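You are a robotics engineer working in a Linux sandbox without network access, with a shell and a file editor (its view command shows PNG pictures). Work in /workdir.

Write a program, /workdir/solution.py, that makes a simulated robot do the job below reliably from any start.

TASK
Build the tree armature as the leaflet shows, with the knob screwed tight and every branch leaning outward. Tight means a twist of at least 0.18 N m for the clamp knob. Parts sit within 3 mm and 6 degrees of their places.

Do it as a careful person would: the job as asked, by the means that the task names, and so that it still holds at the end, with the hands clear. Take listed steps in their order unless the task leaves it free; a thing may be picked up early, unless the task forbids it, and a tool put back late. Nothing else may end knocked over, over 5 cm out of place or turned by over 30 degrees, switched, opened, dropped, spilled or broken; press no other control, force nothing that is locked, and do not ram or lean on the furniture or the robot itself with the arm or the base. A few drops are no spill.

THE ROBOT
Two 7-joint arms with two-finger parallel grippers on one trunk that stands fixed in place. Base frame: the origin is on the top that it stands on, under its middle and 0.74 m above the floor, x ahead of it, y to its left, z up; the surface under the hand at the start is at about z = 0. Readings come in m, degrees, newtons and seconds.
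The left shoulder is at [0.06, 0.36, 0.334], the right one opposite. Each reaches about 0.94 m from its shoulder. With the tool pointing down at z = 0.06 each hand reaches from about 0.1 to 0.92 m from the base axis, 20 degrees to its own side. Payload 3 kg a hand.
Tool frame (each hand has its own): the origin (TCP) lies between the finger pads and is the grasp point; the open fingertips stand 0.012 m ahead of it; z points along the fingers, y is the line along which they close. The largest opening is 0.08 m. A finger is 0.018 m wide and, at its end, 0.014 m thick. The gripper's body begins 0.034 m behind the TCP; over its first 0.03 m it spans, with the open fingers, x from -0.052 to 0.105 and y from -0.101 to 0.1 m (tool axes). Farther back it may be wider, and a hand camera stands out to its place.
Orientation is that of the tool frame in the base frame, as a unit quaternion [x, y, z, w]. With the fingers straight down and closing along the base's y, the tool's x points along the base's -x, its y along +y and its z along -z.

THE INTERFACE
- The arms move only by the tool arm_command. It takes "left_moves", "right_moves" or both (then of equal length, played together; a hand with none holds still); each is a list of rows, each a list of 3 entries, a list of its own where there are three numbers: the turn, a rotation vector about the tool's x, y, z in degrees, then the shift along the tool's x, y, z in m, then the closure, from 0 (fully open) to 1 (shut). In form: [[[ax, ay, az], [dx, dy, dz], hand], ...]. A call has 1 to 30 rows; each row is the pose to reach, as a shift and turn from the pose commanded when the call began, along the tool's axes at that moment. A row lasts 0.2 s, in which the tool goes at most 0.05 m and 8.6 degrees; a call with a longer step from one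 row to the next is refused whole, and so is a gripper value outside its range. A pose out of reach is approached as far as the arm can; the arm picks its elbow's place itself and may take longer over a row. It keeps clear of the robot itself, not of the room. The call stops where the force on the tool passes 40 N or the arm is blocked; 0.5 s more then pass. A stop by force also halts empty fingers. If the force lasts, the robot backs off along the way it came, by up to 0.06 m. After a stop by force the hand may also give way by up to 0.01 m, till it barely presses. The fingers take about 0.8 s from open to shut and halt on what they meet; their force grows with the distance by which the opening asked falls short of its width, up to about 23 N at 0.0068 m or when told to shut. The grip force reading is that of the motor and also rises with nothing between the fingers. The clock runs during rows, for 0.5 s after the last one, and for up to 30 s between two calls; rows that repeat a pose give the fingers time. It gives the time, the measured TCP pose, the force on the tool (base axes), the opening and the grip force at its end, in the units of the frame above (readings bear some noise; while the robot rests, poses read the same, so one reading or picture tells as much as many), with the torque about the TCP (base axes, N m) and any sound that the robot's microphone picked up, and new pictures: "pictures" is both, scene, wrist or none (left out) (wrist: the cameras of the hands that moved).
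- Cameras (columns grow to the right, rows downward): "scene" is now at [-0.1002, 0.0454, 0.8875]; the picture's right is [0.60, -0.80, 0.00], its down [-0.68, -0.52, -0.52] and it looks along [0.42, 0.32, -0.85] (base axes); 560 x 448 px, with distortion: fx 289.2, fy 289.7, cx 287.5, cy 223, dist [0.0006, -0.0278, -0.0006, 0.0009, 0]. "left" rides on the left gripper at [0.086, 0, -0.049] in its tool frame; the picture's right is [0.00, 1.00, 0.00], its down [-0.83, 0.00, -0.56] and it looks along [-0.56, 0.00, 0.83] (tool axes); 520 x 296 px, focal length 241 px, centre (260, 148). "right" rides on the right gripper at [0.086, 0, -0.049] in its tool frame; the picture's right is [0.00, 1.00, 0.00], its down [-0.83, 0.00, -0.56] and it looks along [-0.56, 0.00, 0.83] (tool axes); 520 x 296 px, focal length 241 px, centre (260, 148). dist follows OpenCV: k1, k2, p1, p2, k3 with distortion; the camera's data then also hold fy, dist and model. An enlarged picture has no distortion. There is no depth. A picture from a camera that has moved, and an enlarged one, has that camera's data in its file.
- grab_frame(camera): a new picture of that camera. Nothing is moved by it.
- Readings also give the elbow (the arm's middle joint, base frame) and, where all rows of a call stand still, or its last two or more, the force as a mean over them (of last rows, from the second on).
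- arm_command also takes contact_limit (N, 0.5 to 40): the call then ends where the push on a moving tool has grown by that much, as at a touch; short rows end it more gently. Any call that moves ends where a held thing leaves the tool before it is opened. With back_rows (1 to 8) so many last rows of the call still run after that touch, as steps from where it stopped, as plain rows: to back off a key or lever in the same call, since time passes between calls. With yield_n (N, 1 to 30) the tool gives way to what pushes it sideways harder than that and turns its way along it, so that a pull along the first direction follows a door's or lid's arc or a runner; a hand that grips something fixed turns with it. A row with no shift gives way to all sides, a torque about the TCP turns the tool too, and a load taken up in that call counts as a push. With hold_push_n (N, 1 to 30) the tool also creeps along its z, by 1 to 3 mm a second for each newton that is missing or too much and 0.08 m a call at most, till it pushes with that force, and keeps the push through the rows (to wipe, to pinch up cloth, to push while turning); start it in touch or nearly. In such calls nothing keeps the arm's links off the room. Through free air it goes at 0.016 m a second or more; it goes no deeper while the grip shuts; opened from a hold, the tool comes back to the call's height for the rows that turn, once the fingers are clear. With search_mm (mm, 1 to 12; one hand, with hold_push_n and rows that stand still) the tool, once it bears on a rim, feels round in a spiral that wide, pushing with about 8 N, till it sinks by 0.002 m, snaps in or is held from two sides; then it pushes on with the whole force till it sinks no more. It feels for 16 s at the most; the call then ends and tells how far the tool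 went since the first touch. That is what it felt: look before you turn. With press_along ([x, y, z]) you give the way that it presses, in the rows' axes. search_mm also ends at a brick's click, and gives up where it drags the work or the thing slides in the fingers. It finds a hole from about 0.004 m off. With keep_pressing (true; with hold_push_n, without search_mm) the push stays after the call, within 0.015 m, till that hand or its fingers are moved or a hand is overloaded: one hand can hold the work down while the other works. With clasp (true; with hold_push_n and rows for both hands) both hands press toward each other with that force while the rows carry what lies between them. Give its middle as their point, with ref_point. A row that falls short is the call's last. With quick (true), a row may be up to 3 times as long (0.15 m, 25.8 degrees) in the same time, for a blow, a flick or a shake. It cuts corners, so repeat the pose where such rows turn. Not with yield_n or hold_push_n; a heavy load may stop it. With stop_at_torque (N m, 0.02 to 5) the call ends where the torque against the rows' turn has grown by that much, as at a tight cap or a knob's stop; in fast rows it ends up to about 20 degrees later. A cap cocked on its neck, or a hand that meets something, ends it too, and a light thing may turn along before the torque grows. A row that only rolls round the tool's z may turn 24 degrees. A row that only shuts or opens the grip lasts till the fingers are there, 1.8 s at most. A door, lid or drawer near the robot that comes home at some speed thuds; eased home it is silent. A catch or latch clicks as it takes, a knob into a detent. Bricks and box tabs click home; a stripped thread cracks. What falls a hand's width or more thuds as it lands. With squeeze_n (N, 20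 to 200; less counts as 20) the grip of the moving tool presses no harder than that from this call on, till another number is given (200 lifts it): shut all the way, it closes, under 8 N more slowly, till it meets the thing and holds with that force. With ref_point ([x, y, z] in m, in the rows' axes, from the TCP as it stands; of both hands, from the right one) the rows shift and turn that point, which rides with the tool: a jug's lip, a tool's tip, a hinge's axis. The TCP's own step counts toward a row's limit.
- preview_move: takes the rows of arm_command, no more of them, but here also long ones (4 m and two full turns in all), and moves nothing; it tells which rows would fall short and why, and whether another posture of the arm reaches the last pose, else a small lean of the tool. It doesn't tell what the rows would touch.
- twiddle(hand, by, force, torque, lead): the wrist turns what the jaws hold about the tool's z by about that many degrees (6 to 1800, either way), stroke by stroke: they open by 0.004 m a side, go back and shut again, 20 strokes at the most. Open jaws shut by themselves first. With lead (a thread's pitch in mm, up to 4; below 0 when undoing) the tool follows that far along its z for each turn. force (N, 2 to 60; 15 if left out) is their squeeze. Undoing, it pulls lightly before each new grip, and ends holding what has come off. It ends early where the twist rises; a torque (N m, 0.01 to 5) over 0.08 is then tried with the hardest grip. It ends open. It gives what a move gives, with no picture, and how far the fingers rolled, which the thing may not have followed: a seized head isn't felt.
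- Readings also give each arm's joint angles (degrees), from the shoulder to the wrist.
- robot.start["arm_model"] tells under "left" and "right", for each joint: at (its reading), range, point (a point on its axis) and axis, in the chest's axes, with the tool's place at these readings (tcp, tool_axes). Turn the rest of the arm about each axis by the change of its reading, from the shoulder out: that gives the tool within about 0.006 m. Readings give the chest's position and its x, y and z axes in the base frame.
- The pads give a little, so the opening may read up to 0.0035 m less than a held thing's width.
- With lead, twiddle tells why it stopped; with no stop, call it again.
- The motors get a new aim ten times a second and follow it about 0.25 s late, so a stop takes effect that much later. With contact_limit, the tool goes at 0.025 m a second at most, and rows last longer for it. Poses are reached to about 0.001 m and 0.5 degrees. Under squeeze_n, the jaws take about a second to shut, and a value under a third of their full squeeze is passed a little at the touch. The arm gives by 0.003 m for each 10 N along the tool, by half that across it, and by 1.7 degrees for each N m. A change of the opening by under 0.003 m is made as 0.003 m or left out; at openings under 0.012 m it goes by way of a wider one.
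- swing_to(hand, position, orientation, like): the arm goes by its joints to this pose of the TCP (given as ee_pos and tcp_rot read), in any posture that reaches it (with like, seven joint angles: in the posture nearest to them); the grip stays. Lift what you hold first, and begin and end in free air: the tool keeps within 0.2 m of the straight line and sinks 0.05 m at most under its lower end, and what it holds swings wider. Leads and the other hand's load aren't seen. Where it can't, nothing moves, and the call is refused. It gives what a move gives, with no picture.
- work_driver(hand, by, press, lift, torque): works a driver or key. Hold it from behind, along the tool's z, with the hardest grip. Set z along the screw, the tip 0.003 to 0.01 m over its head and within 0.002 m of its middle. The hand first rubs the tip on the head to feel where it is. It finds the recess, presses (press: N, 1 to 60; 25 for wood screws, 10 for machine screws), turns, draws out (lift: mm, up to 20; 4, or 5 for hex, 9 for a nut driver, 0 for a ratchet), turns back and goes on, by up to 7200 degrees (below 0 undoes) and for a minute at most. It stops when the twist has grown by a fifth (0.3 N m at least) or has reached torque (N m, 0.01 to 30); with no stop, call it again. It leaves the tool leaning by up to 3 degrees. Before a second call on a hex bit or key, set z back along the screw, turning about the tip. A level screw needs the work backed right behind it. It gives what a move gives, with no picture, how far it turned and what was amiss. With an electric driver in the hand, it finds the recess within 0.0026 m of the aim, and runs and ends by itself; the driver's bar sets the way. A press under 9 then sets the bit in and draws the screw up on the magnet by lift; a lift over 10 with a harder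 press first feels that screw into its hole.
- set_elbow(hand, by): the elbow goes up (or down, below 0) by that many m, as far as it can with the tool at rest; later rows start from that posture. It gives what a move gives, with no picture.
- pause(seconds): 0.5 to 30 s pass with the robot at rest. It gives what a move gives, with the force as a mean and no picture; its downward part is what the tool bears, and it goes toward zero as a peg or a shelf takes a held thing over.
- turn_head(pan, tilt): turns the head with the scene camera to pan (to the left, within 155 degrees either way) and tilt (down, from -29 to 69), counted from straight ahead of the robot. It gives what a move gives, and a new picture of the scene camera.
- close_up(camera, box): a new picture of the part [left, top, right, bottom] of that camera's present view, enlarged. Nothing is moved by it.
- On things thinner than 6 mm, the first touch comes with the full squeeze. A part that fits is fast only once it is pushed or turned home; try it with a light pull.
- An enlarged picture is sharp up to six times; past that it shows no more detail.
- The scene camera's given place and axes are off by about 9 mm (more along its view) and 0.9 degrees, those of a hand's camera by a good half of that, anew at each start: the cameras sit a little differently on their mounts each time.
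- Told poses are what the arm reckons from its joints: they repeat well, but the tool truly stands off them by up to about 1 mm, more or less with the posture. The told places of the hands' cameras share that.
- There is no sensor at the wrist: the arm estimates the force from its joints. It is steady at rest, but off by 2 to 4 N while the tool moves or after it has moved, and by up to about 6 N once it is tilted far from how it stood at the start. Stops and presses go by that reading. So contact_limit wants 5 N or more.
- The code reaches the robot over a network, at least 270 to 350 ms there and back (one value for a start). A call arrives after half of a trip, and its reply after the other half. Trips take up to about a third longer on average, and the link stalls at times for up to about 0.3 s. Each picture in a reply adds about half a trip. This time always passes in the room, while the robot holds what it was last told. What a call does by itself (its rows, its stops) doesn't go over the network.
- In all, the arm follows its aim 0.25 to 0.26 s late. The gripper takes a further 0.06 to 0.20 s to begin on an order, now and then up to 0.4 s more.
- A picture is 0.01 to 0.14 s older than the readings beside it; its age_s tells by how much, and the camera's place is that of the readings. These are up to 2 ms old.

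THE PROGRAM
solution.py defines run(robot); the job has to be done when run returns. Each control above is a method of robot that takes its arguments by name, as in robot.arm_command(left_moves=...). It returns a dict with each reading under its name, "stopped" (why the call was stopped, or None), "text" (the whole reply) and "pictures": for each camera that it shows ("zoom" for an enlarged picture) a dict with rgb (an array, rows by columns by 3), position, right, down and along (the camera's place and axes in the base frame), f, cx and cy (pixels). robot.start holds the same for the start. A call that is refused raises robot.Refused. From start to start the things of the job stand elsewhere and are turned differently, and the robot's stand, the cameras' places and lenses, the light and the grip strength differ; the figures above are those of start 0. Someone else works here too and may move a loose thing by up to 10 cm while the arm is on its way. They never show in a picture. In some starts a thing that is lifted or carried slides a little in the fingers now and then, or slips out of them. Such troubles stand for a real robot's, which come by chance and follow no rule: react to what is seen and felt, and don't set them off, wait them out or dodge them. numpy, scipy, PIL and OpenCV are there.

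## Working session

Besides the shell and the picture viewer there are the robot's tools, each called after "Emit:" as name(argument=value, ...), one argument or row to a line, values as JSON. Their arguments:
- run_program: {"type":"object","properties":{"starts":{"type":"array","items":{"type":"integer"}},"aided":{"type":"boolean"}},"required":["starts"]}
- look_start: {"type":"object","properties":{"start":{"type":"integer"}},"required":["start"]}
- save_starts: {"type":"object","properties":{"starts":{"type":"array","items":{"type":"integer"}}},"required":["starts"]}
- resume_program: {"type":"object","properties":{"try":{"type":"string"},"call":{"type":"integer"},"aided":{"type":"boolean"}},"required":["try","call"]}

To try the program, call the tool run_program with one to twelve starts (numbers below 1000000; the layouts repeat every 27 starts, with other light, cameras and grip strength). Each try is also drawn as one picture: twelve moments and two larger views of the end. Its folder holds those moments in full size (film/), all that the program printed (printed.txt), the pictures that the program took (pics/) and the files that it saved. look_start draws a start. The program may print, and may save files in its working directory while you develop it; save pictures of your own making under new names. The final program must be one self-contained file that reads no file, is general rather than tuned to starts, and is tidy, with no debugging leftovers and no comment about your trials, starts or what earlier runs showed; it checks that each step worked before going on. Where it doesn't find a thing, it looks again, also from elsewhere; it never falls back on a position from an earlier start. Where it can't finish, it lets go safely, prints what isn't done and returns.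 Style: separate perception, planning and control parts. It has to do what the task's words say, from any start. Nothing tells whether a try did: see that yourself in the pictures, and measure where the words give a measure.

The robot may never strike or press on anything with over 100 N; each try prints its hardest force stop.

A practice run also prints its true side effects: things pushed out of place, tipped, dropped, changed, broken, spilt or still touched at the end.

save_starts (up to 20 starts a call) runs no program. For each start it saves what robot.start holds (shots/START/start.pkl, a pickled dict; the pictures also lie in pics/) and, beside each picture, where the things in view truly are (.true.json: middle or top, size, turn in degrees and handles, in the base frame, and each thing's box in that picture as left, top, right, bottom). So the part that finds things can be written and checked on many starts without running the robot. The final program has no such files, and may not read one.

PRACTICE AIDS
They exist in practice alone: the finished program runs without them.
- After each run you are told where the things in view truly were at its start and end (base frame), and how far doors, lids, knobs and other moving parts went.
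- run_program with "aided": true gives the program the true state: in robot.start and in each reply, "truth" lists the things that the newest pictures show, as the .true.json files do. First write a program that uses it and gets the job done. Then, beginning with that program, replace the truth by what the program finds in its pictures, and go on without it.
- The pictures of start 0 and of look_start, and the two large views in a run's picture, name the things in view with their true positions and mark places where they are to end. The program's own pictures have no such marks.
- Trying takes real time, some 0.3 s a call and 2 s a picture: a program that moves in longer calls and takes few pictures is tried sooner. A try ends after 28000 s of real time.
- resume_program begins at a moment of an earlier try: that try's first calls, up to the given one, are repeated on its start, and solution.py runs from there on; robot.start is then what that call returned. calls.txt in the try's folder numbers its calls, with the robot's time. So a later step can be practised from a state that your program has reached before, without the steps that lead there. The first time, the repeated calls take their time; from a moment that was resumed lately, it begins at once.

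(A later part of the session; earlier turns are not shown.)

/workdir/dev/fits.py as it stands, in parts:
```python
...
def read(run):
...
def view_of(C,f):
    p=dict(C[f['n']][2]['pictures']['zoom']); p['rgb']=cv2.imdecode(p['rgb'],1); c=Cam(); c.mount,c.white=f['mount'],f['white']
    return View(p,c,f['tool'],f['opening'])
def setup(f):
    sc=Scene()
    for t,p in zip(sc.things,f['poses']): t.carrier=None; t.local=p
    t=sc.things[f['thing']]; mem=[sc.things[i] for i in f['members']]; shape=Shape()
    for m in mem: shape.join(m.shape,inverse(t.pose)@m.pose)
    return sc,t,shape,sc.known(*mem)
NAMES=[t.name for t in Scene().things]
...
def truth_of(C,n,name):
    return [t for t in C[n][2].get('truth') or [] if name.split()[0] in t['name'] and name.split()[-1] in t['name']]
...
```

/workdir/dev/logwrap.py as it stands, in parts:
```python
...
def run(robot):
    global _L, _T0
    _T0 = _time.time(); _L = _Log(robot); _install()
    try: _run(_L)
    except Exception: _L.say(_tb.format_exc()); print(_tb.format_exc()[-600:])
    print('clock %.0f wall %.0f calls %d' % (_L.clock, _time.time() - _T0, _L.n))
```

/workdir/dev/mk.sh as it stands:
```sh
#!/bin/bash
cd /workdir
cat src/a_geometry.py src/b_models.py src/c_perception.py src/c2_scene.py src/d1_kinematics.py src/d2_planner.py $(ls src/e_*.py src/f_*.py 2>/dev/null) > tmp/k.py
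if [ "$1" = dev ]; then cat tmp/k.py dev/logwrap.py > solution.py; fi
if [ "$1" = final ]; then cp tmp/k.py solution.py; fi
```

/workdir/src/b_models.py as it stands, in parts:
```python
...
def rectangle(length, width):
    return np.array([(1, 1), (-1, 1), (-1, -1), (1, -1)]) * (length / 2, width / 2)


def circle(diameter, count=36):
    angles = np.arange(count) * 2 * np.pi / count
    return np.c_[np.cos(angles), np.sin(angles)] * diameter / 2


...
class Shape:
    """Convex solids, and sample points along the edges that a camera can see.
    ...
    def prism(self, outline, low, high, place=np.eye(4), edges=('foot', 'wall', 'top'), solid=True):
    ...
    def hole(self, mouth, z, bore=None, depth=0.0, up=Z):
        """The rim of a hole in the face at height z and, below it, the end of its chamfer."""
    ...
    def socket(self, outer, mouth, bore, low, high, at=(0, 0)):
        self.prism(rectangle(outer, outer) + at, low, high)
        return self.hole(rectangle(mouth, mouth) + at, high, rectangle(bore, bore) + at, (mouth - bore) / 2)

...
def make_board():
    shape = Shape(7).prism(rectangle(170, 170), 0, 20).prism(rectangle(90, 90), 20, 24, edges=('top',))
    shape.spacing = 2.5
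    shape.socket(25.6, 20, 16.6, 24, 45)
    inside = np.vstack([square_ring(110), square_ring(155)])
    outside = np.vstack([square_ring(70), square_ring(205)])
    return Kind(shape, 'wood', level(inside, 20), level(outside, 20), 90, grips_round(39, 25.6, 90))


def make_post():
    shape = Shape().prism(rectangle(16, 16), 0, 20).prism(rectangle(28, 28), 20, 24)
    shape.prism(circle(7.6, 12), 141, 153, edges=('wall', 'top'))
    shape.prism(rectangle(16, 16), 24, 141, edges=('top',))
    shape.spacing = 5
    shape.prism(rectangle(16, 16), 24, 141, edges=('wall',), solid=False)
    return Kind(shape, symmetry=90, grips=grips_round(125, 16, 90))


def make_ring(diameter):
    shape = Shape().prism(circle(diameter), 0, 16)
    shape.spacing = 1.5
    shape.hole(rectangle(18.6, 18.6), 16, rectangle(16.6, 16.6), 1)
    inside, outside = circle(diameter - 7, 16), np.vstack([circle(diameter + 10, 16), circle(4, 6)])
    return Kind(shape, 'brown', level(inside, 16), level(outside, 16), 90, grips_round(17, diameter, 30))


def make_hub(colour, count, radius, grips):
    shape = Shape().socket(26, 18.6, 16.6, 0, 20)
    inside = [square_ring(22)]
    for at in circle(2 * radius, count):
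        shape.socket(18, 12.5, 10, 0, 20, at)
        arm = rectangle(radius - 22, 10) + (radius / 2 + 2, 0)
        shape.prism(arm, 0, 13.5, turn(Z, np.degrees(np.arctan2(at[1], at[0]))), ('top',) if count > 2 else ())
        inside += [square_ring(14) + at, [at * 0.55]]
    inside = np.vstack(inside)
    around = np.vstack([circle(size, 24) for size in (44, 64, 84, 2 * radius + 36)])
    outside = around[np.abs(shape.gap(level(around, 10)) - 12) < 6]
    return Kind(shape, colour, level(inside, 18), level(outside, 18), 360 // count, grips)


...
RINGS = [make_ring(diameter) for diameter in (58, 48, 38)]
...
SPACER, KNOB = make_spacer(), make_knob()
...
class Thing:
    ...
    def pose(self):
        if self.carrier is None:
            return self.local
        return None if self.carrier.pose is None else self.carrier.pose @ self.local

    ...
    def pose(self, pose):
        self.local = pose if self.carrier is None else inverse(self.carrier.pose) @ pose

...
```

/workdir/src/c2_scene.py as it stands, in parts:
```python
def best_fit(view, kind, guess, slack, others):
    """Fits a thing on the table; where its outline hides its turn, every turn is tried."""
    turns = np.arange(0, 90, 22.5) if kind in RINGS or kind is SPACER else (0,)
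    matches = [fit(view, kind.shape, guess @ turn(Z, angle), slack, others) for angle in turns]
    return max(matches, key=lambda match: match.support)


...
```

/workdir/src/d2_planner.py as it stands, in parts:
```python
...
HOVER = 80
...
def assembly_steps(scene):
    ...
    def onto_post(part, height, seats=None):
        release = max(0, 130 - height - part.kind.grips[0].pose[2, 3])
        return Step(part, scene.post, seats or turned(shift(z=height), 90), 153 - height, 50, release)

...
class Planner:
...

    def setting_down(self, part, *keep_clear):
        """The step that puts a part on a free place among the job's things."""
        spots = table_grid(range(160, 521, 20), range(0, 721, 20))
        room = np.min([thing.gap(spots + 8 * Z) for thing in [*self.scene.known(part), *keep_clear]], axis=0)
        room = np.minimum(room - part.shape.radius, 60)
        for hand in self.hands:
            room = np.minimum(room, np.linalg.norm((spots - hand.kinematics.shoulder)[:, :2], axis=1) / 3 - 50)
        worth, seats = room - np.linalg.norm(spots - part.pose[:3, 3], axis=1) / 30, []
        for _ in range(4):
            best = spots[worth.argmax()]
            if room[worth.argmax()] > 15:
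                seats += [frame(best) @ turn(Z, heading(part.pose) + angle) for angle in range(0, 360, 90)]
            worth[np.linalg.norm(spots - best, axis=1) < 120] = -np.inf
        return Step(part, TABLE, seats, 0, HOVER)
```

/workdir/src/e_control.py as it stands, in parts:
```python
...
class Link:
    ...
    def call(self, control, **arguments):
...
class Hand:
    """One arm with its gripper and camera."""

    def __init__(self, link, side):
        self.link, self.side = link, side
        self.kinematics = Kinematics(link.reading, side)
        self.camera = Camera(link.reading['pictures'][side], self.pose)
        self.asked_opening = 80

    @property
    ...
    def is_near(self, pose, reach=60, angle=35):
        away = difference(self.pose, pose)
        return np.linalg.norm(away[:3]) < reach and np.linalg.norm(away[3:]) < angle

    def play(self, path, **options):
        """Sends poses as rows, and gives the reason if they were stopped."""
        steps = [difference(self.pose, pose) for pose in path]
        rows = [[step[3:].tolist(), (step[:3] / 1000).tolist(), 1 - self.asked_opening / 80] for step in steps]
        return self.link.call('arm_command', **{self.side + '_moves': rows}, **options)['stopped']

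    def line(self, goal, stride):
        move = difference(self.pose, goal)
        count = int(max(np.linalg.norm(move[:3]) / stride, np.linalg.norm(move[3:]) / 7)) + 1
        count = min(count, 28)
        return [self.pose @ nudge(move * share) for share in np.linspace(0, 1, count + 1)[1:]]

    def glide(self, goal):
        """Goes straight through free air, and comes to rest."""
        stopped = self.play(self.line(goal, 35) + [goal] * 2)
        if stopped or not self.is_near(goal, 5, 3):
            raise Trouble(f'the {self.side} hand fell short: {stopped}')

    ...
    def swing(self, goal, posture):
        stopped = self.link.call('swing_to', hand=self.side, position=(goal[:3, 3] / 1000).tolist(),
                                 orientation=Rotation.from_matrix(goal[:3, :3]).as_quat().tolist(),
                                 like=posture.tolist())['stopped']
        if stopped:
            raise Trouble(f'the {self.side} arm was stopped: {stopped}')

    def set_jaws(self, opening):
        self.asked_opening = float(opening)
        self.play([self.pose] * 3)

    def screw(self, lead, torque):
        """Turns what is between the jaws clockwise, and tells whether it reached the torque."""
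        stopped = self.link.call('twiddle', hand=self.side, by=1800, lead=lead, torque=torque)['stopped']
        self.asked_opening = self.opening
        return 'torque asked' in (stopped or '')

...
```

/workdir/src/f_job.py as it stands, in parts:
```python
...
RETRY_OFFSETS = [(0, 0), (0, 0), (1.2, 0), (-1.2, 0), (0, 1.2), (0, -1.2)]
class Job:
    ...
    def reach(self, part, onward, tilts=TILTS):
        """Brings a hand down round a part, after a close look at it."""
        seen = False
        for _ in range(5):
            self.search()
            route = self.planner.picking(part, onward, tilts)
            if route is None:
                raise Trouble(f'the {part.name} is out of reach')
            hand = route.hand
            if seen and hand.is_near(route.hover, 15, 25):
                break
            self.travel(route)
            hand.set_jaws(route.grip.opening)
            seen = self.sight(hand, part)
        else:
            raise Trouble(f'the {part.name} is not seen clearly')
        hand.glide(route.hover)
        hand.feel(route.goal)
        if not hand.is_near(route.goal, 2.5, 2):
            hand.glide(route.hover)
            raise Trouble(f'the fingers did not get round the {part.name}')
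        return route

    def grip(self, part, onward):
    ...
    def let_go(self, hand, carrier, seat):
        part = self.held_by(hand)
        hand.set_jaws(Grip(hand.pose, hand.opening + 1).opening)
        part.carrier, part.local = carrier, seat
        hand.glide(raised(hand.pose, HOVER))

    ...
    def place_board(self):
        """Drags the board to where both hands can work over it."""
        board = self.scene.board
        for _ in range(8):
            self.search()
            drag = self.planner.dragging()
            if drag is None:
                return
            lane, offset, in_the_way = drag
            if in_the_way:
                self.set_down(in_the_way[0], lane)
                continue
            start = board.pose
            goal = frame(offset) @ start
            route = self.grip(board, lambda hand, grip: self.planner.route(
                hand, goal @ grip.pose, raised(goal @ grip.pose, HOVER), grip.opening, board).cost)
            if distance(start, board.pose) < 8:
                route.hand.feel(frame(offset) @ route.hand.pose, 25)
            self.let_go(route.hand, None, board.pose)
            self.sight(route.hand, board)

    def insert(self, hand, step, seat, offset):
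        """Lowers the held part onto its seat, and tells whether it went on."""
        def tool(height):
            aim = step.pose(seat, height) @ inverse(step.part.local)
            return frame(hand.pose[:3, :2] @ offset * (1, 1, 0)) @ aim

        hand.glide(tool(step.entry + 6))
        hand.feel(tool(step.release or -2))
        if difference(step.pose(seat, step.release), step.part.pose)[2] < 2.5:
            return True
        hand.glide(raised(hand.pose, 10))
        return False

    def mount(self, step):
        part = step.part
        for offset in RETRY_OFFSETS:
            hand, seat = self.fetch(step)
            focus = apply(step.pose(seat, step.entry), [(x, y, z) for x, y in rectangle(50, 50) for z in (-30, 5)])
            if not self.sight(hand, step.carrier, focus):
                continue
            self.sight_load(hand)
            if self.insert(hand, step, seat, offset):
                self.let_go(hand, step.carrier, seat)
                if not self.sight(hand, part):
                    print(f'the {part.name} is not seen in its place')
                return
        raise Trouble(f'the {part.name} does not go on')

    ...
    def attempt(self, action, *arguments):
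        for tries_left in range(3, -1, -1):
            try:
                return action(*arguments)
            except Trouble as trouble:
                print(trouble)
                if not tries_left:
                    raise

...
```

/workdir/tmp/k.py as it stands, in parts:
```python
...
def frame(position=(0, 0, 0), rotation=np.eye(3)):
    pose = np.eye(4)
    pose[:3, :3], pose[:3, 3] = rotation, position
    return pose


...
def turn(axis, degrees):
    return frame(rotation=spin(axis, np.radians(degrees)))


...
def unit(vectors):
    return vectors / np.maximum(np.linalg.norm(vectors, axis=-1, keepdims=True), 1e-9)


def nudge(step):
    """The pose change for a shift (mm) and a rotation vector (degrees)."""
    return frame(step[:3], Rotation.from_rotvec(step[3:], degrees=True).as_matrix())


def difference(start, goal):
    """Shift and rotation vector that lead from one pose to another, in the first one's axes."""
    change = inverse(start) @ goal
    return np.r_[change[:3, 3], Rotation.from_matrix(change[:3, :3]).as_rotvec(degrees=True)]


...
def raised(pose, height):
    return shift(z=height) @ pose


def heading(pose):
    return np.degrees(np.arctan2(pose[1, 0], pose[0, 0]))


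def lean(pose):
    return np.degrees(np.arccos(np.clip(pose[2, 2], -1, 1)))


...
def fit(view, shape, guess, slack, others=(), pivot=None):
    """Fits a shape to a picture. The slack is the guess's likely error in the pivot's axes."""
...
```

```bash
cd /workdir; python - <<'E'
p='src/b_models.py'; s=open(p).read()
s=s.replace('''    shape = Shape().prism(circle(diameter), 0, 16)
    shape.spacing = 1.5
    shape.hole(rectangle(18.6, 18.6), 16, rectangle(16.6, 16.6), 1)
''','''    shape = Shape().prism(circle(diameter), 1, 15, edges=('foot', 'wall')).hole(circle(diameter - 2), 16)
    shape.spacing = 1.5
    shape.hole(rectangle(19.2, 19.2), 16, rectangle(16.6, 16.6), 1.3)
''')
s=s.replace("rectangle(170, 170), 0, 20)","rectangle(169.4, 169.4), 0, 20)").replace("socket(25.6, 20, 16.6, 24, 45)","socket(25.6, 19.6, 16.3, 24, 45)")
s=s.replace('''    shape = Shape().prism(rectangle(16, 16), 0, 20).prism(rectangle(28, 28), 20, 24)
    shape.prism(circle(7.6, 12), 141, 153, edges=('wall', 'top'))
    shape.prism(rectangle(16, 16), 24, 141, edges=('top',))
    shape.spacing = 5
    shape.prism(rectangle(16, 16), 24, 141, edges=('wall',), solid=False)
''','''    square = rectangle(15.7, 15.7)
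    shape = Shape().prism(square, 0, 20.2).prism(rectangle(28, 28), 20.2, 24.2)
    shape.prism(circle(8, 12), 141.2, 152.8, edges=('wall', 'top'))
    shape.prism(square, 24.2, 141.2, edges=('top',))
    shape.spacing = 5
    shape.prism(square, 24.2, 141.2, edges=('wall',), solid=False)
''')
s=s.replace("18.6, 16.6, 0,","19.2, 16.6, 0,")
open(p,'w').write(s)
p='src/c2_scene.py'; s=open(p).read()
s=s.replace('''    turns = np.arange(0, 90, 22.5) if kind in RINGS or kind is SPACER else (0,)
    matches = [fit(view, kind.shape, guess @ turn(Z, angle), slack, others) for angle in turns]
    return max(matches, key=lambda match: match.support)
''','''    if kind not in RINGS and kind is not SPACER:
        return fit(view, kind.shape, guess, slack, others)
    slack = np.r_[slack[:5], 6]
    matches = [fit(view, kind.shape, guess @ turn(Z, angle), slack, others) for angle in range(0, 90, 15)]
    return max(matches, key=lambda match: match.support)
''')
open(p,'w').write(s)
p='src/d2_planner.py'; s=open(p).read()
s=s.replace("130 - height","124 - height")
s=s.replace('''    def setting_down(self''','''    def pushing(self, hand, grip, offset):
        """Rates a grip for dragging the board. Along the pads, the socket would slide."""
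        board = self.scene.board
        goal = frame(offset) @ board.pose @ grip.pose
        sliding = (unit(offset) @ goal[:3, 0]) ** 2
        return self.route(hand, goal, raised(goal, HOVER), grip.opening, board).cost + 3 * sliding

    def setting_down(self''')
open(p,'w').write(s)
p='src/e_control.py'; s=open(p).read()
s=s.replace('''    """One arm with its gripper and camera."""''','''    """One arm with its gripper and camera. `aim` is the pose that it was last told to reach."""''')
s=s.replace("        self.asked_opening = 80\n","        self.aim, self.asked_opening = self.pose, 80\n")
s=s.replace('''        steps = [difference(self.pose, pose) for pose in path]
''','''        steps = [difference(self.aim, pose) for pose in path]
''').replace('''        return self.link.call('arm_command', **{self.side + '_moves': rows}, **options)['stopped']
''','''        stopped = self.link.call('arm_command', **{self.side + '_moves': rows}, **options)['stopped']
        self.aim = path[-1] if not stopped and self.is_near(path[-1], 3.5, 2) else self.pose
        return stopped
''')
s=s.replace("move = difference(self.pose, goal)\n        count","move = difference(self.aim, goal)\n        count").replace("[self.pose @ nudge(move * share)","[self.aim @ nudge(move * share)")
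s=s.replace('''like=posture.tolist())['stopped']
''','''like=posture.tolist())['stopped']
        self.aim = self.pose if stopped else goal
''').replace("self.play([self.pose] * 3)","self.play([self.aim] * 3)").replace("        self.asked_opening = self.opening\n","        self.aim, self.asked_opening = self.pose, self.opening\n")
open(p,'w').write(s)
p='src/f_job.py'; s=open(p).read()
s=s.replace("hand.is_near(route.hover, 15, 25)","hand.is_near(route.hover, 15)")
s=s.replace('''            goal = frame(offset) @ start
            route = self.grip(board, lambda hand, grip: self.planner.route(
                hand, goal @ grip.pose, raised(goal @ grip.pose, HOVER), grip.opening, board).cost)
''','''            route = self.grip(board, lambda hand, grip: self.planner.pushing(hand, grip, offset))
''').replace("frame(offset) @ route.hand.pose, 25)","frame(offset) @ route.hand.aim, 25)")
s=s.replace("hand.glide(raised(hand.pose, HOVER))","hand.glide(raised(hand.aim, HOVER))")
s=s.replace("        for offset in RETRY_OFFSETS:","        for offset in RETRY_OFFSETS[:3]:").replace("range(3, -1, -1)","range(1, -1, -1)")
s=s.replace("        hand.glide(raised(hand.pose, 10))\n","        hand.glide(raised(hand.pose, step.hover - difference(step.pose(seat, 0), step.part.pose)[2]))\n")
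open(p,'w').write(s)
E
dev/mk.sh dev; cat > tmp/d.py <<'E'
import sys; sys.path.insert(0,'/workdir/dev')
from fits import *
for s in (1,2,9,7):
    C,F=read(f'013_start{s}'); out=[]
    for f in F:
        n=NAMES[f['thing']]
        if 'ring' in n and not f['held'] and f['result'][2,3]<5:
            v=view_of(C,f); sc,t,shape,others=setup(f); last=[]
            ms=[fit(v,t.shape,t.pose@turn(Z,a),np.r_[f['slack'][:5],6],others) for a in range(0,90,15)]
            T=truth_of(C,f['n'],n)[0]; e=[(heading(m.pose)-T['yaw']+45)%90-45 for m in ms]; b=np.argmax([m.support for m in ms])
            out.append('%s %.1f %.2f/%.2f'%(n[0],e[b],ms[b].support,max(m.support for m,x in zip(ms,e) if abs(x)>4)))
    print(s,out)
E
python tmp/d.py; python dev/t_mock.py 27 29 | uniq
```

```text
1 ['l -0.1 0.97/0.74', 'm -0.5 0.91/0.74', 's -0.4 0.96/0.79']
2 ['l -0.0 0.92/0.64', 'm -0.7 0.90/0.66', 'm -0.6 0.89/0.56', 'm -0.6 0.89/0.59', 'm -0.3 0.90/0.69', 'm -0.7 0.89/0.61', 'm -0.3 0.87/0.57', 's 0.7 0.91/0.70', 's 0.4 0.96/0.71']
9 ['l 0.0 0.93/0.70', 'm 0.1 0.90/0.69', 's 0.0 0.91/0.72']
7 ['l 0.0 0.90/0.73', 'm 0.5 0.91/0.64', 'm 0.7 0.91/0.72', 'm 0.4 0.92/0.64', 'm 0.7 0.93/0.69', 's 0.1 0.90/0.70', 's 0.5 0.94/0.69', 's 0.4 0.96/0.69', 's 0.1 0.94/0.68']
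0 [371.9 128.8]  fou:r0/0.0>0.1 boa:l30/0.1 pos:l0/0.2>0.1 lar:r15/0.1>0.5 med:l15/0.3>0.6 sma:r15/0.3>0.5 fou:r0/0.1>0.9 spa:l30/1.1>2.4 two:r0/0.5>0.0 kno:l0/0.5>0.0 kno:l0/0.0 lon:l3/3.0>0.7 lon:l3/3.4>0.1 lon:l3/4.8>0.2 lon:l12/3.9>1.5 sho:l12/2.8>0.1 sho:l3/3.8>1.7 19s
2 [414.3 186.9]  fou:r0/0.1>0.1 boa:r0/0.0 pos:l0/0.1>0.1 lar:l15/1.0>0.7 med:r0/0.1>0.9 sma:r15/0.1>0.5 fou:r0/0.1>0.9 spa:l30/0.4>2.4 two:r0/0.1>0.0 kno:l45/0.6>0.0 kno:r0/0.0 lon:l12/3.4>1.0 lon:l3/3.4>0.0 lon:l3/3.6>0.0 lon:l3/3.8>0.1 sho:l12/2.1>0.1 sho:l12/0.4>0.7 26s
```

```bash
cd /workdir; sed -i 's/124 - height/127 - height/' src/d2_planner.py; sed -i "s/print(_tb.format_exc()\[-600:\])/print(_tb.format_exc()[-100:])/" dev/logwrap.py; dev/mk.sh dev
```

```text
(no output)
```

Emit:
run_program(
  starts=[0,1,3,5,8,10],
  aided=true,
)

```text
start 0: the program ran to its end; ended at 405 s after 199 calls; force stops 9, the hardest at 40 N; side effects: none; picture: runs/014_start0/film.png
truly, at the start (base frame, m): armature board middle [0.313, 0.389, 0.023], turned -90.0 degrees; square post middle [0.364, 0.521, 0.082], turned -95.0 degrees; large cork ring middle [0.201, 0.196, 0.008], turned -107.0 degrees; medium cork ring middle [0.162, 0.081, 0.008], turned -74.0 degrees; small cork ring middle [0.184, 0.271, 0.008], turned -107.0 degrees; four-way hub middle [0.377, 0.213, 0.01], turned -87.0 degrees; two-way hub middle [0.496, 0.115, 0.01], turned -101.0 degrees; long branch middle [0.417, 0.753, 0.055], turned -5.0 degrees; long branch middle [0.413, 0.716, 0.055], turned -5.0 degrees; long branch middle [0.41, 0.678, 0.055], turned -5.0 degrees; long branch middle [0.406, 0.64, 0.055], turned -5.0 degrees; short branch middle [0.386, 0.604, 0.043], turned -5.0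 degrees; short branch middle [0.382, 0.566, 0.043], turned -5.0 degrees; branch holder middle [0.384, 0.636, 0.011], turned -95.0 degrees; armature leaflet middle [0.582, 0.438, 0.133], turned -94.0 degrees; short log middle [0.38, -0.145, 0.025], turned -100.0 degrees
truly, at the end (base frame, m): armature board middle [0.359, 0.168, 0.023], turned -90.0 degrees; square post middle [0.359, 0.168, 0.102], turned 89.0 degrees; small cork ring middle [0.184, 0.271, 0.008], turned -107.0 degrees; four-way hub middle [0.22, 0.0, 0.01], turned 3.0 degrees; two-way hub middle [0.496, 0.115, 0.01], turned -101.0 degrees; long branch middle [0.417, 0.753, 0.055], turned -5.0 degrees; long branch middle [0.413, 0.716, 0.055], turned -5.0 degrees; long branch middle [0.41, 0.678, 0.055], turned -5.0 degrees; long branch middle [0.406, 0.64, 0.055], turned -5.0 degrees; short branch middle [0.386, 0.604, 0.043], turned -5.0 degrees; short branch middle [0.382, 0.566, 0.043], turned -5.0 degrees; branch holder middle [0.384, 0.636, 0.011], turned -95.0 degrees; armature leaflet middle [0.582, 0.438, 0.133], turned -94.0 degrees
the right hand fell short: None
the fingers did not get round the small ring
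id not get round the {part.name}')
<run_path>.Trouble: the fingers did not get round the small ring

clock 405 wall 793 calls 199

start 1: the program ran to its end; ended at 479 s after 225 calls; force stops 0; side effects: none; picture: runs/014_start1/film.png
truly, at the start (base frame, m): armature board middle [0.281, 0.265, 0.023], turned -100.0 degrees; square post middle [0.448, 0.416, 0.082], turned -73.0 degrees; large cork ring middle [0.179, 0.075, 0.008], turned -107.0 degrees; medium cork ring middle [0.175, -0.077, 0.008], turned -82.0 degrees; small cork ring middle [0.29, 0.092, 0.008], turned -84.0 degrees; four-way hub middle [0.427, 0.092, 0.01], turned -89.0 degrees; two-way hub middle [0.376, -0.057, 0.01], turned -115.0 degrees; long branch middle [0.409, 0.651, 0.055], turned 17.0 degrees; long branch middle [0.42, 0.615, 0.055], turned 17.0 degrees; long branch middle [0.431, 0.578, 0.055], turned 17.0 degrees; long branch middle [0.442, 0.542, 0.055], turned 17.0 degrees; short branch middle [0.437, 0.501, 0.043], turned 17.0 degrees; short branch middle [0.448, 0.464, 0.043], turned 17.0 degrees; armature leaflet middle [0.624, 0.27, 0.133], turned -90.0 degrees; branch holder middle [0.422, 0.53, 0.011], turned -73.0 degrees; short log middle [0.38, -0.245, 0.025], turned -100.0 degrees
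truly, at the end (base frame, m): armature board middle [0.412, 0.253, 0.023], turned -100.0 degrees; square post middle [0.412, 0.253, 0.102], turned -10.0 degrees; large cork ring middle [0.412, 0.253, 0.057], turned -10.0 degrees; medium cork ring middle [0.412, 0.253, 0.073], turned 81.0 degrees; four-way hub middle [0.412, 0.253, 0.107], turned 80.0 degrees; spacer middle [0.412, 0.253, 0.132], turned -101.0 degrees; two-way hub middle [0.412, 0.253, 0.157], turned -100.0 degrees; long branch middle [0.409, 0.651, 0.055], turned 17.0 degrees; long branch middle [0.42, 0.615, 0.055], turned 17.0 degrees; long branch middle [0.431, 0.578, 0.055], turned 17.0 degrees; long branch middle [0.442, 0.542, 0.055], turned 17.0 degrees; short branch middle [0.437, 0.501, 0.043], turned 17.0 degrees; short branch middle [0.448, 0.464, 0.043], turned 17.0 degrees; clamp knob middle [0.173, 0.424, 0.01], turned 169.0 degrees; branch holder middle [0.422, 0.53, 0.011], turned -73.0 degrees; tall log middle [0.41, -0.405, 0.06], turned 180.0 degrees
the fingers did not get round the knob
the fingers did not get round the knob
gers did not get round the {part.name}')
<run_path>.Trouble: the fingers did not get round the knob

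clock 479 wall 963 calls 225

start 3: the program ran to its end; ended at 706 s after 274 calls; force stops 0; side effects: ar branch0 is still touched; picture: runs/014_start3/film.png
truly, at the start (base frame, m): armature board middle [0.304, 0.268, 0.023], turned -86.0 degrees; square post middle [0.393, 0.457, 0.082], turned -87.0 degrees; large cork ring middle [0.203, 0.069, 0.008], turned -97.0 degrees; medium cork ring middle [0.168, -0.02, 0.008], turned -77.0 degrees; small cork ring middle [0.276, 0.069, 0.008], turned -73.0 degrees; four-way hub middle [0.378, 0.077, 0.01], turned -94.0 degrees; spacer middle [0.327, 0.393, 0.015], turned -96.0 degrees; two-way hub middle [0.503, 0.005, 0.01], turned -81.0 degrees; long branch middle [0.411, 0.694, 0.055], turned 3.0 degrees; long branch middle [0.413, 0.657, 0.055], turned 3.0 degrees; long branch middle [0.415, 0.619, 0.055], turned 3.0 degrees; long branch middle [0.417, 0.581, 0.055], turned 3.0 degrees; short branch middle [0.402, 0.542, 0.043], turned 3.0 degrees; short branch middle [0.404, 0.504, 0.043], turned 3.0 degrees; clamp knob middle [0.292, 0.5, 0.01], turned -146.0 degrees; branch holder middle [0.396, 0.573, 0.011], turned -87.0 degrees
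truly, at the end (base frame, m): armature board middle [0.386, 0.167, 0.023], turned -86.0 degrees; square post middle [0.386, 0.167, 0.102], turned 95.0 degrees; large cork ring middle [0.386, 0.167, 0.057], turned 95.0 degrees; medium cork ring middle [0.387, 0.167, 0.073], turned -85.0 degrees; four-way hub middle [0.386, 0.167, 0.107], turned 4.0 degrees; spacer middle [0.387, 0.167, 0.132], turned -85.0 degrees; two-way hub middle [0.387, 0.167, 0.157], turned -85.0 degrees; long branch middle [0.411, 0.693, 0.356], turned 3.0 degrees; long branch middle [0.413, 0.656, 0.055], turned 3.0 degrees; long branch middle [0.415, 0.618, 0.055], turned 3.0 degrees; long branch middle [0.417, 0.58, 0.055], turned 3.0 degrees; short branch middle [0.402, 0.541, 0.043], turned 3.0 degrees; short branch middle [0.404, 0.504, 0.043], turned 3.0 degrees; clamp knob middle [0.386, 0.167, 0.177], turned 134.0 degrees; tall log middle [0.41, -0.405, 0.06], turned 180.0 degrees; medium log middle [0.395, -0.325, 0.042], turned -140.0 degrees
swing_to was refused: it found no way there; nothing moved
swing_to was refused: it found no way there; nothing moved
usal}') from refusal
<run_path>.Trouble: swing_to was refused: it found no way there; nothing moved

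clock 705 wall 1790 calls 274

start 5: the program ran to its end; ended at 866 s after 349 calls; force stops 1, the hardest at 40 N; side effects: ar branch1 is still touched; picture: runs/014_start5/film.png
truly, at the start (base frame, m): armature board middle [0.355, 0.363, 0.023], turned -81.0 degrees; square post middle [0.378, 0.528, 0.082], turned -102.0 degrees; large cork ring middle [0.293, 0.146, 0.008], turned -81.0 degrees; medium cork ring middle [0.236, 0.058, 0.008], turned -125.0 degrees; small cork ring middle [0.302, 0.223, 0.008], turned -107.0 degrees; four-way hub middle [0.398, 0.192, 0.01], turned -94.0 degrees; two-way hub middle [0.371, 0.057, 0.01], turned -90.0 degrees; long branch middle [0.455, 0.753, 0.055], turned -12.0 degrees; long branch middle [0.448, 0.716, 0.055], turned -12.0 degrees; long branch middle [0.44, 0.679, 0.055], turned -12.0 degrees; long branch middle [0.432, 0.641, 0.055], turned -12.0 degrees; short branch middle [0.408, 0.607, 0.043], turned -12.0 degrees; short branch middle [0.401, 0.57, 0.043], turned -12.0 degrees; clamp knob middle [0.306, 0.61, 0.01], turned 155.0 degrees; branch holder middle [0.409, 0.64, 0.011], turned -102.0 degrees; armature leaflet middle [0.613, 0.341, 0.133], turned -89.0 degrees
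truly, at the end (base frame, m): armature board middle [0.397, 0.268, 0.023], turned -82.0 degrees; square post middle [0.397, 0.265, 0.102], turned -82.0 degrees; large cork ring middle [0.397, 0.267, 0.057], turned -84.0 degrees; medium cork ring middle [0.397, 0.266, 0.073], turned -173.0 degrees; four-way hub middle [0.397, 0.264, 0.107], turned -174.0 degrees; spacer middle [0.397, 0.263, 0.132], turned 96.0 degrees; two-way hub middle [0.398, 0.262, 0.157], turned -84.0 degrees; long branch middle [0.405, 0.189, 0.146], turned -84.0 degrees; long branch middle [0.447, 0.716, 0.355], turned -12.0 degrees; long branch middle [0.439, 0.679, 0.055], turned -11.0 degrees; long branch middle [0.432, 0.641, 0.055], turned -11.0 degrees; short branch middle [0.408, 0.607, 0.043], turned -11.0 degrees; short branch middle [0.4, 0.57, 0.043], turned -11.0 degrees; clamp knob middle [0.398, 0.261, 0.177], turned -32.0 degrees; tall log middle [0.41, -0.305, 0.06], turned 180.0 degrees; medium log middle [0.395, -0.225, 0.042], turned -140.0 degrees
the grip missed the spacer
swing_to was refused: it found no way there; nothing moved
swing_to was refused: it found no way there; nothing moved
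usal}') from refusal
<run_path>.Trouble: swing_to was refused: it found no way there; nothing moved

clock 865 wall 2332 calls 349

start 8: the program ran to its end; ended at 257 s after 122 calls; force stops 0; side effects: none; picture: runs/014_start8/film.png
truly, at the start (base frame, m): armature board middle [0.335, 0.255, 0.023], turned -83.0 degrees; square post middle [0.358, 0.407, 0.082], turned -102.0 degrees; large cork ring middle [0.278, 0.044, 0.008], turned -88.0 degrees; medium cork ring middle [0.188, -0.022, 0.008], turned -63.0 degrees; small cork ring middle [0.147, 0.189, 0.008], turned -88.0 degrees; four-way hub middle [0.404, 0.083, 0.01], turned -81.0 degrees; spacer middle [0.294, 0.41, 0.015], turned -76.0 degrees; two-way hub middle [0.371, -0.079, 0.01], turned -89.0 degrees; long branch middle [0.439, 0.631, 0.055], turned -12.0 degrees; long branch middle [0.431, 0.594, 0.055], turned -12.0 degrees; long branch middle [0.422, 0.557, 0.055], turned -12.0 degrees; long branch middle [0.414, 0.52, 0.055], turned -12.0 degrees; short branch middle [0.39, 0.486, 0.043], turned -12.0 degrees; short branch middle [0.381, 0.449, 0.043], turned -12.0 degrees; armature leaflet middle [0.613, 0.197, 0.133], turned -91.0 degrees; branch holder middle [0.391, 0.519, 0.011], turned -102.0 degrees
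truly, at the end (base frame, m): armature board middle [0.404, 0.246, 0.023], turned -83.0 degrees; square post middle [0.404, 0.246, 0.102], turned -82.0 degrees; large cork ring middle [0.403, 0.246, 0.057], turned -172.0 degrees; medium cork ring middle [0.404, 0.245, 0.073], turned 99.0 degrees; small cork ring middle [0.147, 0.189, 0.008], turned -88.0 degrees; four-way hub middle [0.404, 0.083, 0.01], turned -81.0 degrees; spacer middle [0.294, 0.41, 0.015], turned -76.0 degrees; two-way hub middle [0.371, -0.079, 0.01], turned -89.0 degrees; long branch middle [0.439, 0.631, 0.055], turned -12.0 degrees; long branch middle [0.43, 0.594, 0.055], turned -12.0 degrees; long branch middle [0.422, 0.557, 0.055], turned -12.0 degrees; long branch middle [0.414, 0.52, 0.055], turned -12.0 degrees; short branch middle [0.389, 0.486, 0.043], turned -12.0 degrees; short branch middle [0.381, 0.449, 0.043], turned -12.0 degrees; branch holder middle [0.391, 0.519, 0.011], turned -102.0 degrees
the right hand fell short: None
the right hand fell short: None
(f'the {self.side} hand fell short: {stopped}')
<run_path>.Trouble: the right hand fell short: None

clock 257 wall 488 calls 122

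start 10: the program ran to its end; ended at 742 s after 296 calls; force stops 0; side effects: ar branch1 is still touched; picture: runs/014_start10/film.png
truly, at the start (base frame, m): armature board middle [0.369, 0.259, 0.023], turned -93.0 degrees; square post middle [0.359, 0.42, 0.082], turned -98.0 degrees; large cork ring middle [0.185, 0.06, 0.008], turned -71.0 degrees; medium cork ring middle [0.246, -0.022, 0.008], turned -91.0 degrees; small cork ring middle [0.188, 0.141, 0.008], turned -100.0 degrees; four-way hub middle [0.396, 0.095, 0.01], turned -97.0 degrees; spacer middle [0.282, 0.448, 0.015], turned -60.0 degrees; two-way hub middle [0.4, -0.03, 0.01], turned -70.0 degrees; long branch middle [0.422, 0.649, 0.055], turned -8.0 degrees; long branch middle [0.417, 0.612, 0.055], turned -8.0 degrees; long branch middle [0.412, 0.574, 0.055], turned -8.0 degrees; long branch middle [0.406, 0.536, 0.055], turned -8.0 degrees; short branch middle [0.384, 0.501, 0.043], turned -8.0 degrees; short branch middle [0.379, 0.463, 0.043], turned -8.0 degrees; clamp knob middle [0.272, 0.5, 0.01], turned 174.0 degrees; armature leaflet middle [0.602, 0.243, 0.133], turned -85.0 degrees
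truly, at the end (base frame, m): armature board middle [0.386, 0.139, 0.023], turned -94.0 degrees; large cork ring middle [0.385, 0.138, 0.057], turned -5.0 degrees; medium cork ring middle [0.385, 0.137, 0.073], turned 85.0 degrees; small cork ring middle [0.386, 0.136, 0.089], turned -94.0 degrees; four-way hub middle [0.386, 0.135, 0.107], turned 86.0 degrees; spacer middle [0.385, 0.134, 0.132], turned -94.0 degrees; two-way hub middle [0.385, 0.133, 0.157], turned -93.0 degrees; long branch middle [0.38, 0.059, 0.147], turned -94.0 degrees; long branch middle [0.416, 0.611, 0.355], turned -8.0 degrees; long branch middle [0.411, 0.574, 0.055], turned -8.0 degrees; long branch middle [0.406, 0.536, 0.055], turned -8.0 degrees; short branch middle [0.384, 0.501, 0.043], turned -8.0 degrees; short branch middle [0.379, 0.463, 0.043], turned -8.0 degrees; clamp knob middle [0.385, 0.132, 0.177], turned 108.0 degrees; tall log middle [0.41, -0.405, 0.06], turned 180.0 degrees; medium log middle [0.395, -0.325, 0.042], turned -140.0 degrees
swing_to was refused: it found no way there; nothing moved
swing_to was refused: it found no way there; nothing moved
usal}') from refusal
<run_path>.Trouble: swing_to was refused: it found no way there; nothing moved

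clock 742 wall 1982 calls 296
```

```bash
cd /workdir; t(){ grep -v "glide err" runs/014_start$1/trace.txt | sed -n "$2" | grep -v "^  \|^Trace\|^$\|^During\|^The above" | cut -c1-${3:-175}; }; echo == 0; t 0 '/REACH four/,/REACH post/p' 200 | grep -v "fit"; t 0 '/MOUNTED medium/,$p' 230| head -12; echo == 8; t 8 '/MOUNTED medium/,$p' | head; echo == 1; t 1 '/MOUNTED two/,$p' | head -8; grep -h STOPPED runs/014_start[05]/trace.txt | cut -c1-180
```

```text
== 0
44 92s REACH four-way hub right tilt 0 yaw -42 cost 0.0 [ 61.3  45.8  -0.2 100.4   0.2  33.7 -77.2]
45 94s   grip at [376.2 212.6  15. ] F [1.8 0.1 1.8] w 36.3 23.0
51 109s   feel err [-0.3 -0.1 -0.6 -0.1  0.1  0. ] at [219.9  -0.6  14.9] F [ 2.6  1.2 -2.5] w 36.3 stopped in row 9 (right hand): the force on the tool changed
63 137s   feel err [ 0.5  0.2 -1.5  0.   0.1 -0.1] at [312.7 389.1  40.3] F [1.3 0.8 0.7] w 44.0 stopped in row 17 (left hand): the force on the tool changed
63 137s REACH board left tilt 30 yaw 179 cost 0.1 [ -6.3  10.6   0.8 160.2  -4.9  39.2  -1.2]
64 138s STOPPED arm_command stopped in row 1 (left hand): the force on the tool passed its limit at 40 N (the readings are from after the stop); the commanded pose is now the mea
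64 138s   grip at [313.  389.   40.3] F [1.7 0.7 0. ] w 26.0 23.3
65 146s   feel err [18.8 90.8 10.9  0.   0.   0. ] at [351.8 219.9  40.3] F [ 0.6 -0.2 -1.4] w 26.0 stopped in row 19 (left hand): the force on the tool passed 
73 161s   feel err [ 0.7  0.3 -0.5  0.1  0.3 -0.1] at [346.9 220.1  39.6] F [-0.8  1.5 -0.3] w 45.1 stopped in row 17 (left hand): the force on the tool passed 
73 161s REACH board left tilt 15 yaw 180 cost 0.2 [  7.3  11.7  16.  159.7   7.1  23.2  16.1]
74 163s   grip at [347.1 220.   39.6] F [ 0.2  0.3 -0.6] w 26.0 23.5
75 165s   feel err [24.6 82.8  7.  -0.1 -0.1  0.1] at [351.8 203.1  39.3] F [ 0.2 -0.4  0. ] w 26.0 stopped in row 5 (left hand): the force on the tool passed i
83 179s   feel err [-0.2  1.  -0.4  0.   0.2 -0. ] at [352.1 204.5  39.3] F [0.1 0.4 0.4] w 45.1 
83 179s REACH board left tilt 15 yaw 180 cost 0.1 [  8.7  12.8  16.5 157.9   6.7  23.8  18.4]
84 181s   grip at [351.3 203.9  39.3] F [-0.7 -1.6 -1.4] w 26.0 23.1
85 182s   feel err [17.7 69.9  4.3  0.   0.  -0. ] at [354.1 193.5  39.3] F [ 1.  -0.4 -1.5] w 26.0 stopped in row 4 (left hand): the force on the tool passed i
93 197s   feel err [ 0.   1.1 -0.4  0.   0.1 -0.1] at [354.4 194.7  39.3] F [0.6 0.7 0.1] w 44.9 
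93 197s REACH board left tilt 15 yaw 180 cost 0.2 [  9.4  13.4  16.9 156.8   6.5  24.   19.6]
94 198s STOPPED arm_command stopped in row 1 (left hand): the force on the tool passed its limit at 40 N (the readings are from after the stop); the commanded pose is now the mea
94 198s   grip at [354.2 194.6  39.4] F [-0.2  0.8 -0.6] w 26.0 22.5
95 199s   feel err [19.  64.3  4.9  0.  -0.1 -0.1] at [355.1 189.1  39.7] F [-0.4  1.2 -2. ] w 26.0 stopped in row 3 (left hand): the force on the tool passed i
103 214s   feel err [-0.8 -0.2  0.6  0.1  0.1 -0.1] at [356.6 188.6  37.8] F [ 0.4  0.5 -0.6] w 45.1 
103 214s REACH board left tilt 0 yaw 179 cost 0.3 [ 17.   13.3   7.1 163.2 -22.6   3.9  46.1]
104 216s   grip at [356.6 188.8  37.8] F [ 0.7  0.5 -0.6] w 26.0 23.0
105 217s   feel err [16.3 58.  -0.1  0.1 -0.2 -0.2] at [360.  177.   38.5] F [ 2.  0. -2.] w 26.0 stopped in row 4 (left hand): the force on the tool passed i
113 234s   feel err [ 0.3 -1.   1.   0.1 -0.2 -0.1] at [356.4 176.   37.9] F [ 0.5  0.5 -0.9] w 45.1 
113 234s REACH board left tilt 0 yaw 179 cost 0.2 [ 17.2  13.9   8.1 162.  -25.5   4.4  50.1]
114 236s   grip at [356.6 176.8  37.7] F [ 0.   0.5 -0.7] w 26.0 23.1
115 237s   feel err [18.3 49.8  1.6 -0.  -0.2 -0.1] at [358.9 166.9  37.2] F [-7.2  4.6 21.4] w 26.0 stopped in row 4 (left hand): the force on the tool passed i
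126 257s   feel err [-0.  -0.  -0.1 -0.   0.4  0.3] at [364.4 521.  129.2] F [-0.3 -0.4 -0.6] w 31.9 
126 257s REACH post left tilt 0 yaw -96 cost 0.2 [-28.3  -8.9   0.5 166.3   0.4  22.7  56.1]
187 378s MOUNTED medium ring wall 746
193 394s TROUBLE glide the right hand fell short: None
196 399s   fit  small ring 0.96/149 [ 0.2  0.4 -0.8  0.   0.   0.6] at [184.5 271.9  -0.8] 
198 403s   feel err [ 19.3   0.4 -73.5   0.1   0.2  -0.2] at [185.  272.1  92.2] F [ 1.2 -0.3  2.1] w 56.1 
199 405s TROUBLE reach the fingers did not get round the small ring
199 405s Traceback (most recent call last):
<run_path>.Trouble: the fingers did not get round the small ring
== 8
118 245s MOUNTED medium ring wall 470
121 255s TROUBLE glide the right hand fell short: None
122 257s TROUBLE glide the right hand fell short: None
122 257s Traceback (most recent call last):
<run_path>.Trouble: the right hand fell short: None
== 1
208 437s MOUNTED two-way hub wall 900
216 459s   fit  knob 0.89/72 [-1.1 -0.  -0.   0.  -0.  -0.2] at [172.8 424.2  -0. ] 
218 465s   feel err [ 22.2   0.1 -21.9   0.2  -0.1  -0.1] at [172.5 424.2  50.2] F [ 2.4  1.6 -2. ] w 48.1 
219 467s TROUBLE reach the fingers did not get round the knob
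222 471s   fit  knob 0.77/72 [ 0.2  0.2  0.8  0.  -0.  -0.3] at [173.  424.4   0.8] 
224 477s   feel err [ 21.    0.3 -20.8  -0.3   0.   -0. ] at [172.7 424.6  49.3] F [ 2.5  0.5 -2. ] w 48.1 
225 479s TROUBLE reach the fingers did not get round the knob
225 479s Traceback (most recent call last):
64 138s STOPPED arm_command stopped in row 1 (left hand): the force on the tool passed its limit at 40 N (the readings are from after the stop); the commanded pose is now the mea
94 198s STOPPED arm_command stopped in row 1 (left hand): the force on the tool passed its limit at 40 N (the readings are from after the stop); the commanded pose is now the mea
310 795s STOPPED twiddle the twist at the wrist rose to the torque asked for
```

```bash
cd /workdir; cat > dev/calls.py <<'E'
from fits import *
def tool(st,h): return frame(1000*np.array(st[h+'_ee_pos']),Rotation.from_quat(st[h+'_tcp_rot']).as_matrix())
if __name__=='__main__':
  for a in sys.argv[1:]:
    run,*ns=a.split(':'); C,F=read(run)
    for n in map(int,ns):
        name,kw,r=C[n]; h=kw.get('hand') or ('left' if 'left_moves' in kw else 'right'); st=[c[2] for c in C[:n] if isinstance(c[2],dict) and 'left_ee_pos' in c[2]][-1]
        p=tool(st,h); print(run,n,name,h,'from',p[:3,3],'yaw %.0f tilt %.0f'%(heading(p),180-lean(p)),np.array(st[h+'_joint angles']))
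        if name=='swing_to':
            g=frame(1000*np.array(kw['position']),Rotation.from_quat(kw['orientation']).as_matrix()); print('   to',g[:3,3],'yaw %.0f tilt %.0f'%(heading(g),180-lean(g)),np.array(kw['like']))
        if isinstance(r,str): print('   ',r); continue
        p=tool(r,h); print('   at',p[:3,3],np.array(r[h+'_joint angles']),[l for l in r['text'].split('\n') if not l.startswith(('left_','right_','chest','head','clock'))])
E
python dev/calls.py 014_start0:193:198 014_start8:121 014_start1:218 | cut -c1-420; for s in 3 5 10; do python dev/calls.py 014_start$s:$(grep REFUSED runs/014_start$s/trace.txt | head -1 | cut -d' ' -f1); done;  grep -v "glide err" runs/014_start5/trace.txt | sed -n '/MOUNTED four/,/REACH spacer.*\n/p' | head -8 | cut -c1-180
```

```text
014_start0 193 arm_command right from [320.7 175.8 317.3] yaw -168 tilt 15 [44.9 15.5 17.6 99.9  6.9 75.3 47.4]
   at [188.3 269.2 102.8] [ 30.3  54.5  53.9  98.1 -34.4  57.1  82.2] ["right hand out of reach, approached as far as the arm can: row 8 (row 8: the arm would meet the robot's body; short by 0.007 m and 0.0 degrees)", "right joints allow a turn about the tool's z of: [0.0, 0.0]", 'stops so far: 9, the hardest at 40 N']
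014_start0 198 arm_command right from [185.2 271.5  96.3] yaw 163 tilt 15 [ 32.8  48.2  47.2 105.3 -27.5  42.2 106.8]
   at [185.  272.1  92.2] [ 33.2  48.7  46.8 105.  -27.6  41.9 106.8] ['right hand out of reach, approached as far as the arm can: row 2 (row 2: the arm would meet the other arm; short by 0.006 m and 0.0 degrees)', "right joints allow a turn about the tool's z of: [0.0, -20.0]", 'stops so far: 9, the hardest at 40 N']
014_start8 121 arm_command right from [205.3  74.7 317. ] yaw -148 tilt 15 [ 59.4  -7.5   8.4 127.5  10.3  72.3  31.7]
   at [152.3 179.3 115.1] [ 60.9  24.6  17.2 119.6   4.8  47.5  41.9] ["right hand out of reach, approached as far as the arm can: row 8 (row 8: the arm would meet the robot's body; short by 0.021 m and 0.0 degrees)", "right joints allow a turn about the tool's z of: [80.0, -290.0]"]
014_start1 218 arm_command left from [172.7 424.3  99.3] yaw -151 tilt 45 [-140.5   34.8   93.3  171.1  -37.8   71.4   29.9]
   at [172.5 424.2  50.2] [-108.9   21.3   65.1  170.   -31.9   53.6   22.7] ["left hand out of reach, approached as far as the arm can: row 11 (row 11: the arm would meet the robot's body; short by 0.006 m and 0.0 degrees)", "left joints allow a turn about the tool's z of: [0.0, -50.0]"]
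014_start3 272 swing_to left from [394.4 692.  354.4] yaw 3 tilt 3 [-141.1   46.2  112.5  125.8  -43.1   82.5 -187.6]
   to [381.4 222.3 354.9] yaw 94 tilt 1 [ 25.7 -37.2  -2.  150.2  -1.9  66.7 -61. ]
    it found no way there; nothing moved
014_start5 347 swing_to left from [430.1 719.1 354.5] yaw -12 tilt 3 [  49.    34.3 -104.1  119.3   31.7   74.2  100.1]
   to [452.3 268.4 354.9] yaw 6 tilt 2 [  13.7  -26.     0.2  141.6   -1.9   65.3 -159. ]
    it found no way there; nothing moved
014_start10 294 swing_to left from [400.7 613.  354.2] yaw -8 tilt 3 [-138.7   53.5  119.5  133.5  -45.9   86.3 -186.1]
   to [439.7 126.8 355. ] yaw -4 tilt 3 [  34.5  -17.9   -1.7  134.3   -3.8   65.  -149. ]
    it found no way there; nothing moved
201 417s MOUNTED four-way hub wall 851
206 428s   fit  spacer 1.00/119 [ 0.1 -0.6 -0.2  0.  -0.  -0.3] at [217.5 529.8  -0.2] 
208 435s   feel err [ 0.2 -0.   0.   0.1  0.1 -0.3] at [217.5 529.6  23.9] F [0.  0.7 1.9] w 42.1 
208 435s REACH spacer left tilt 30 yaw -90 cost 0.9 [-54.8  11.9   2.1 165.1  34.1  32.3   4.1]
211 441s TROUBLE grip the grip missed the spacer
214 445s   fit  spacer 0.05/139 [-2.6  2.  -0.  -0.  -0.  17.1] at [215.4 527.2  -0. ] FAILED
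221 458s FIND [] missing ['spacer']
225 465s FIND [] missing ['spacer']
```

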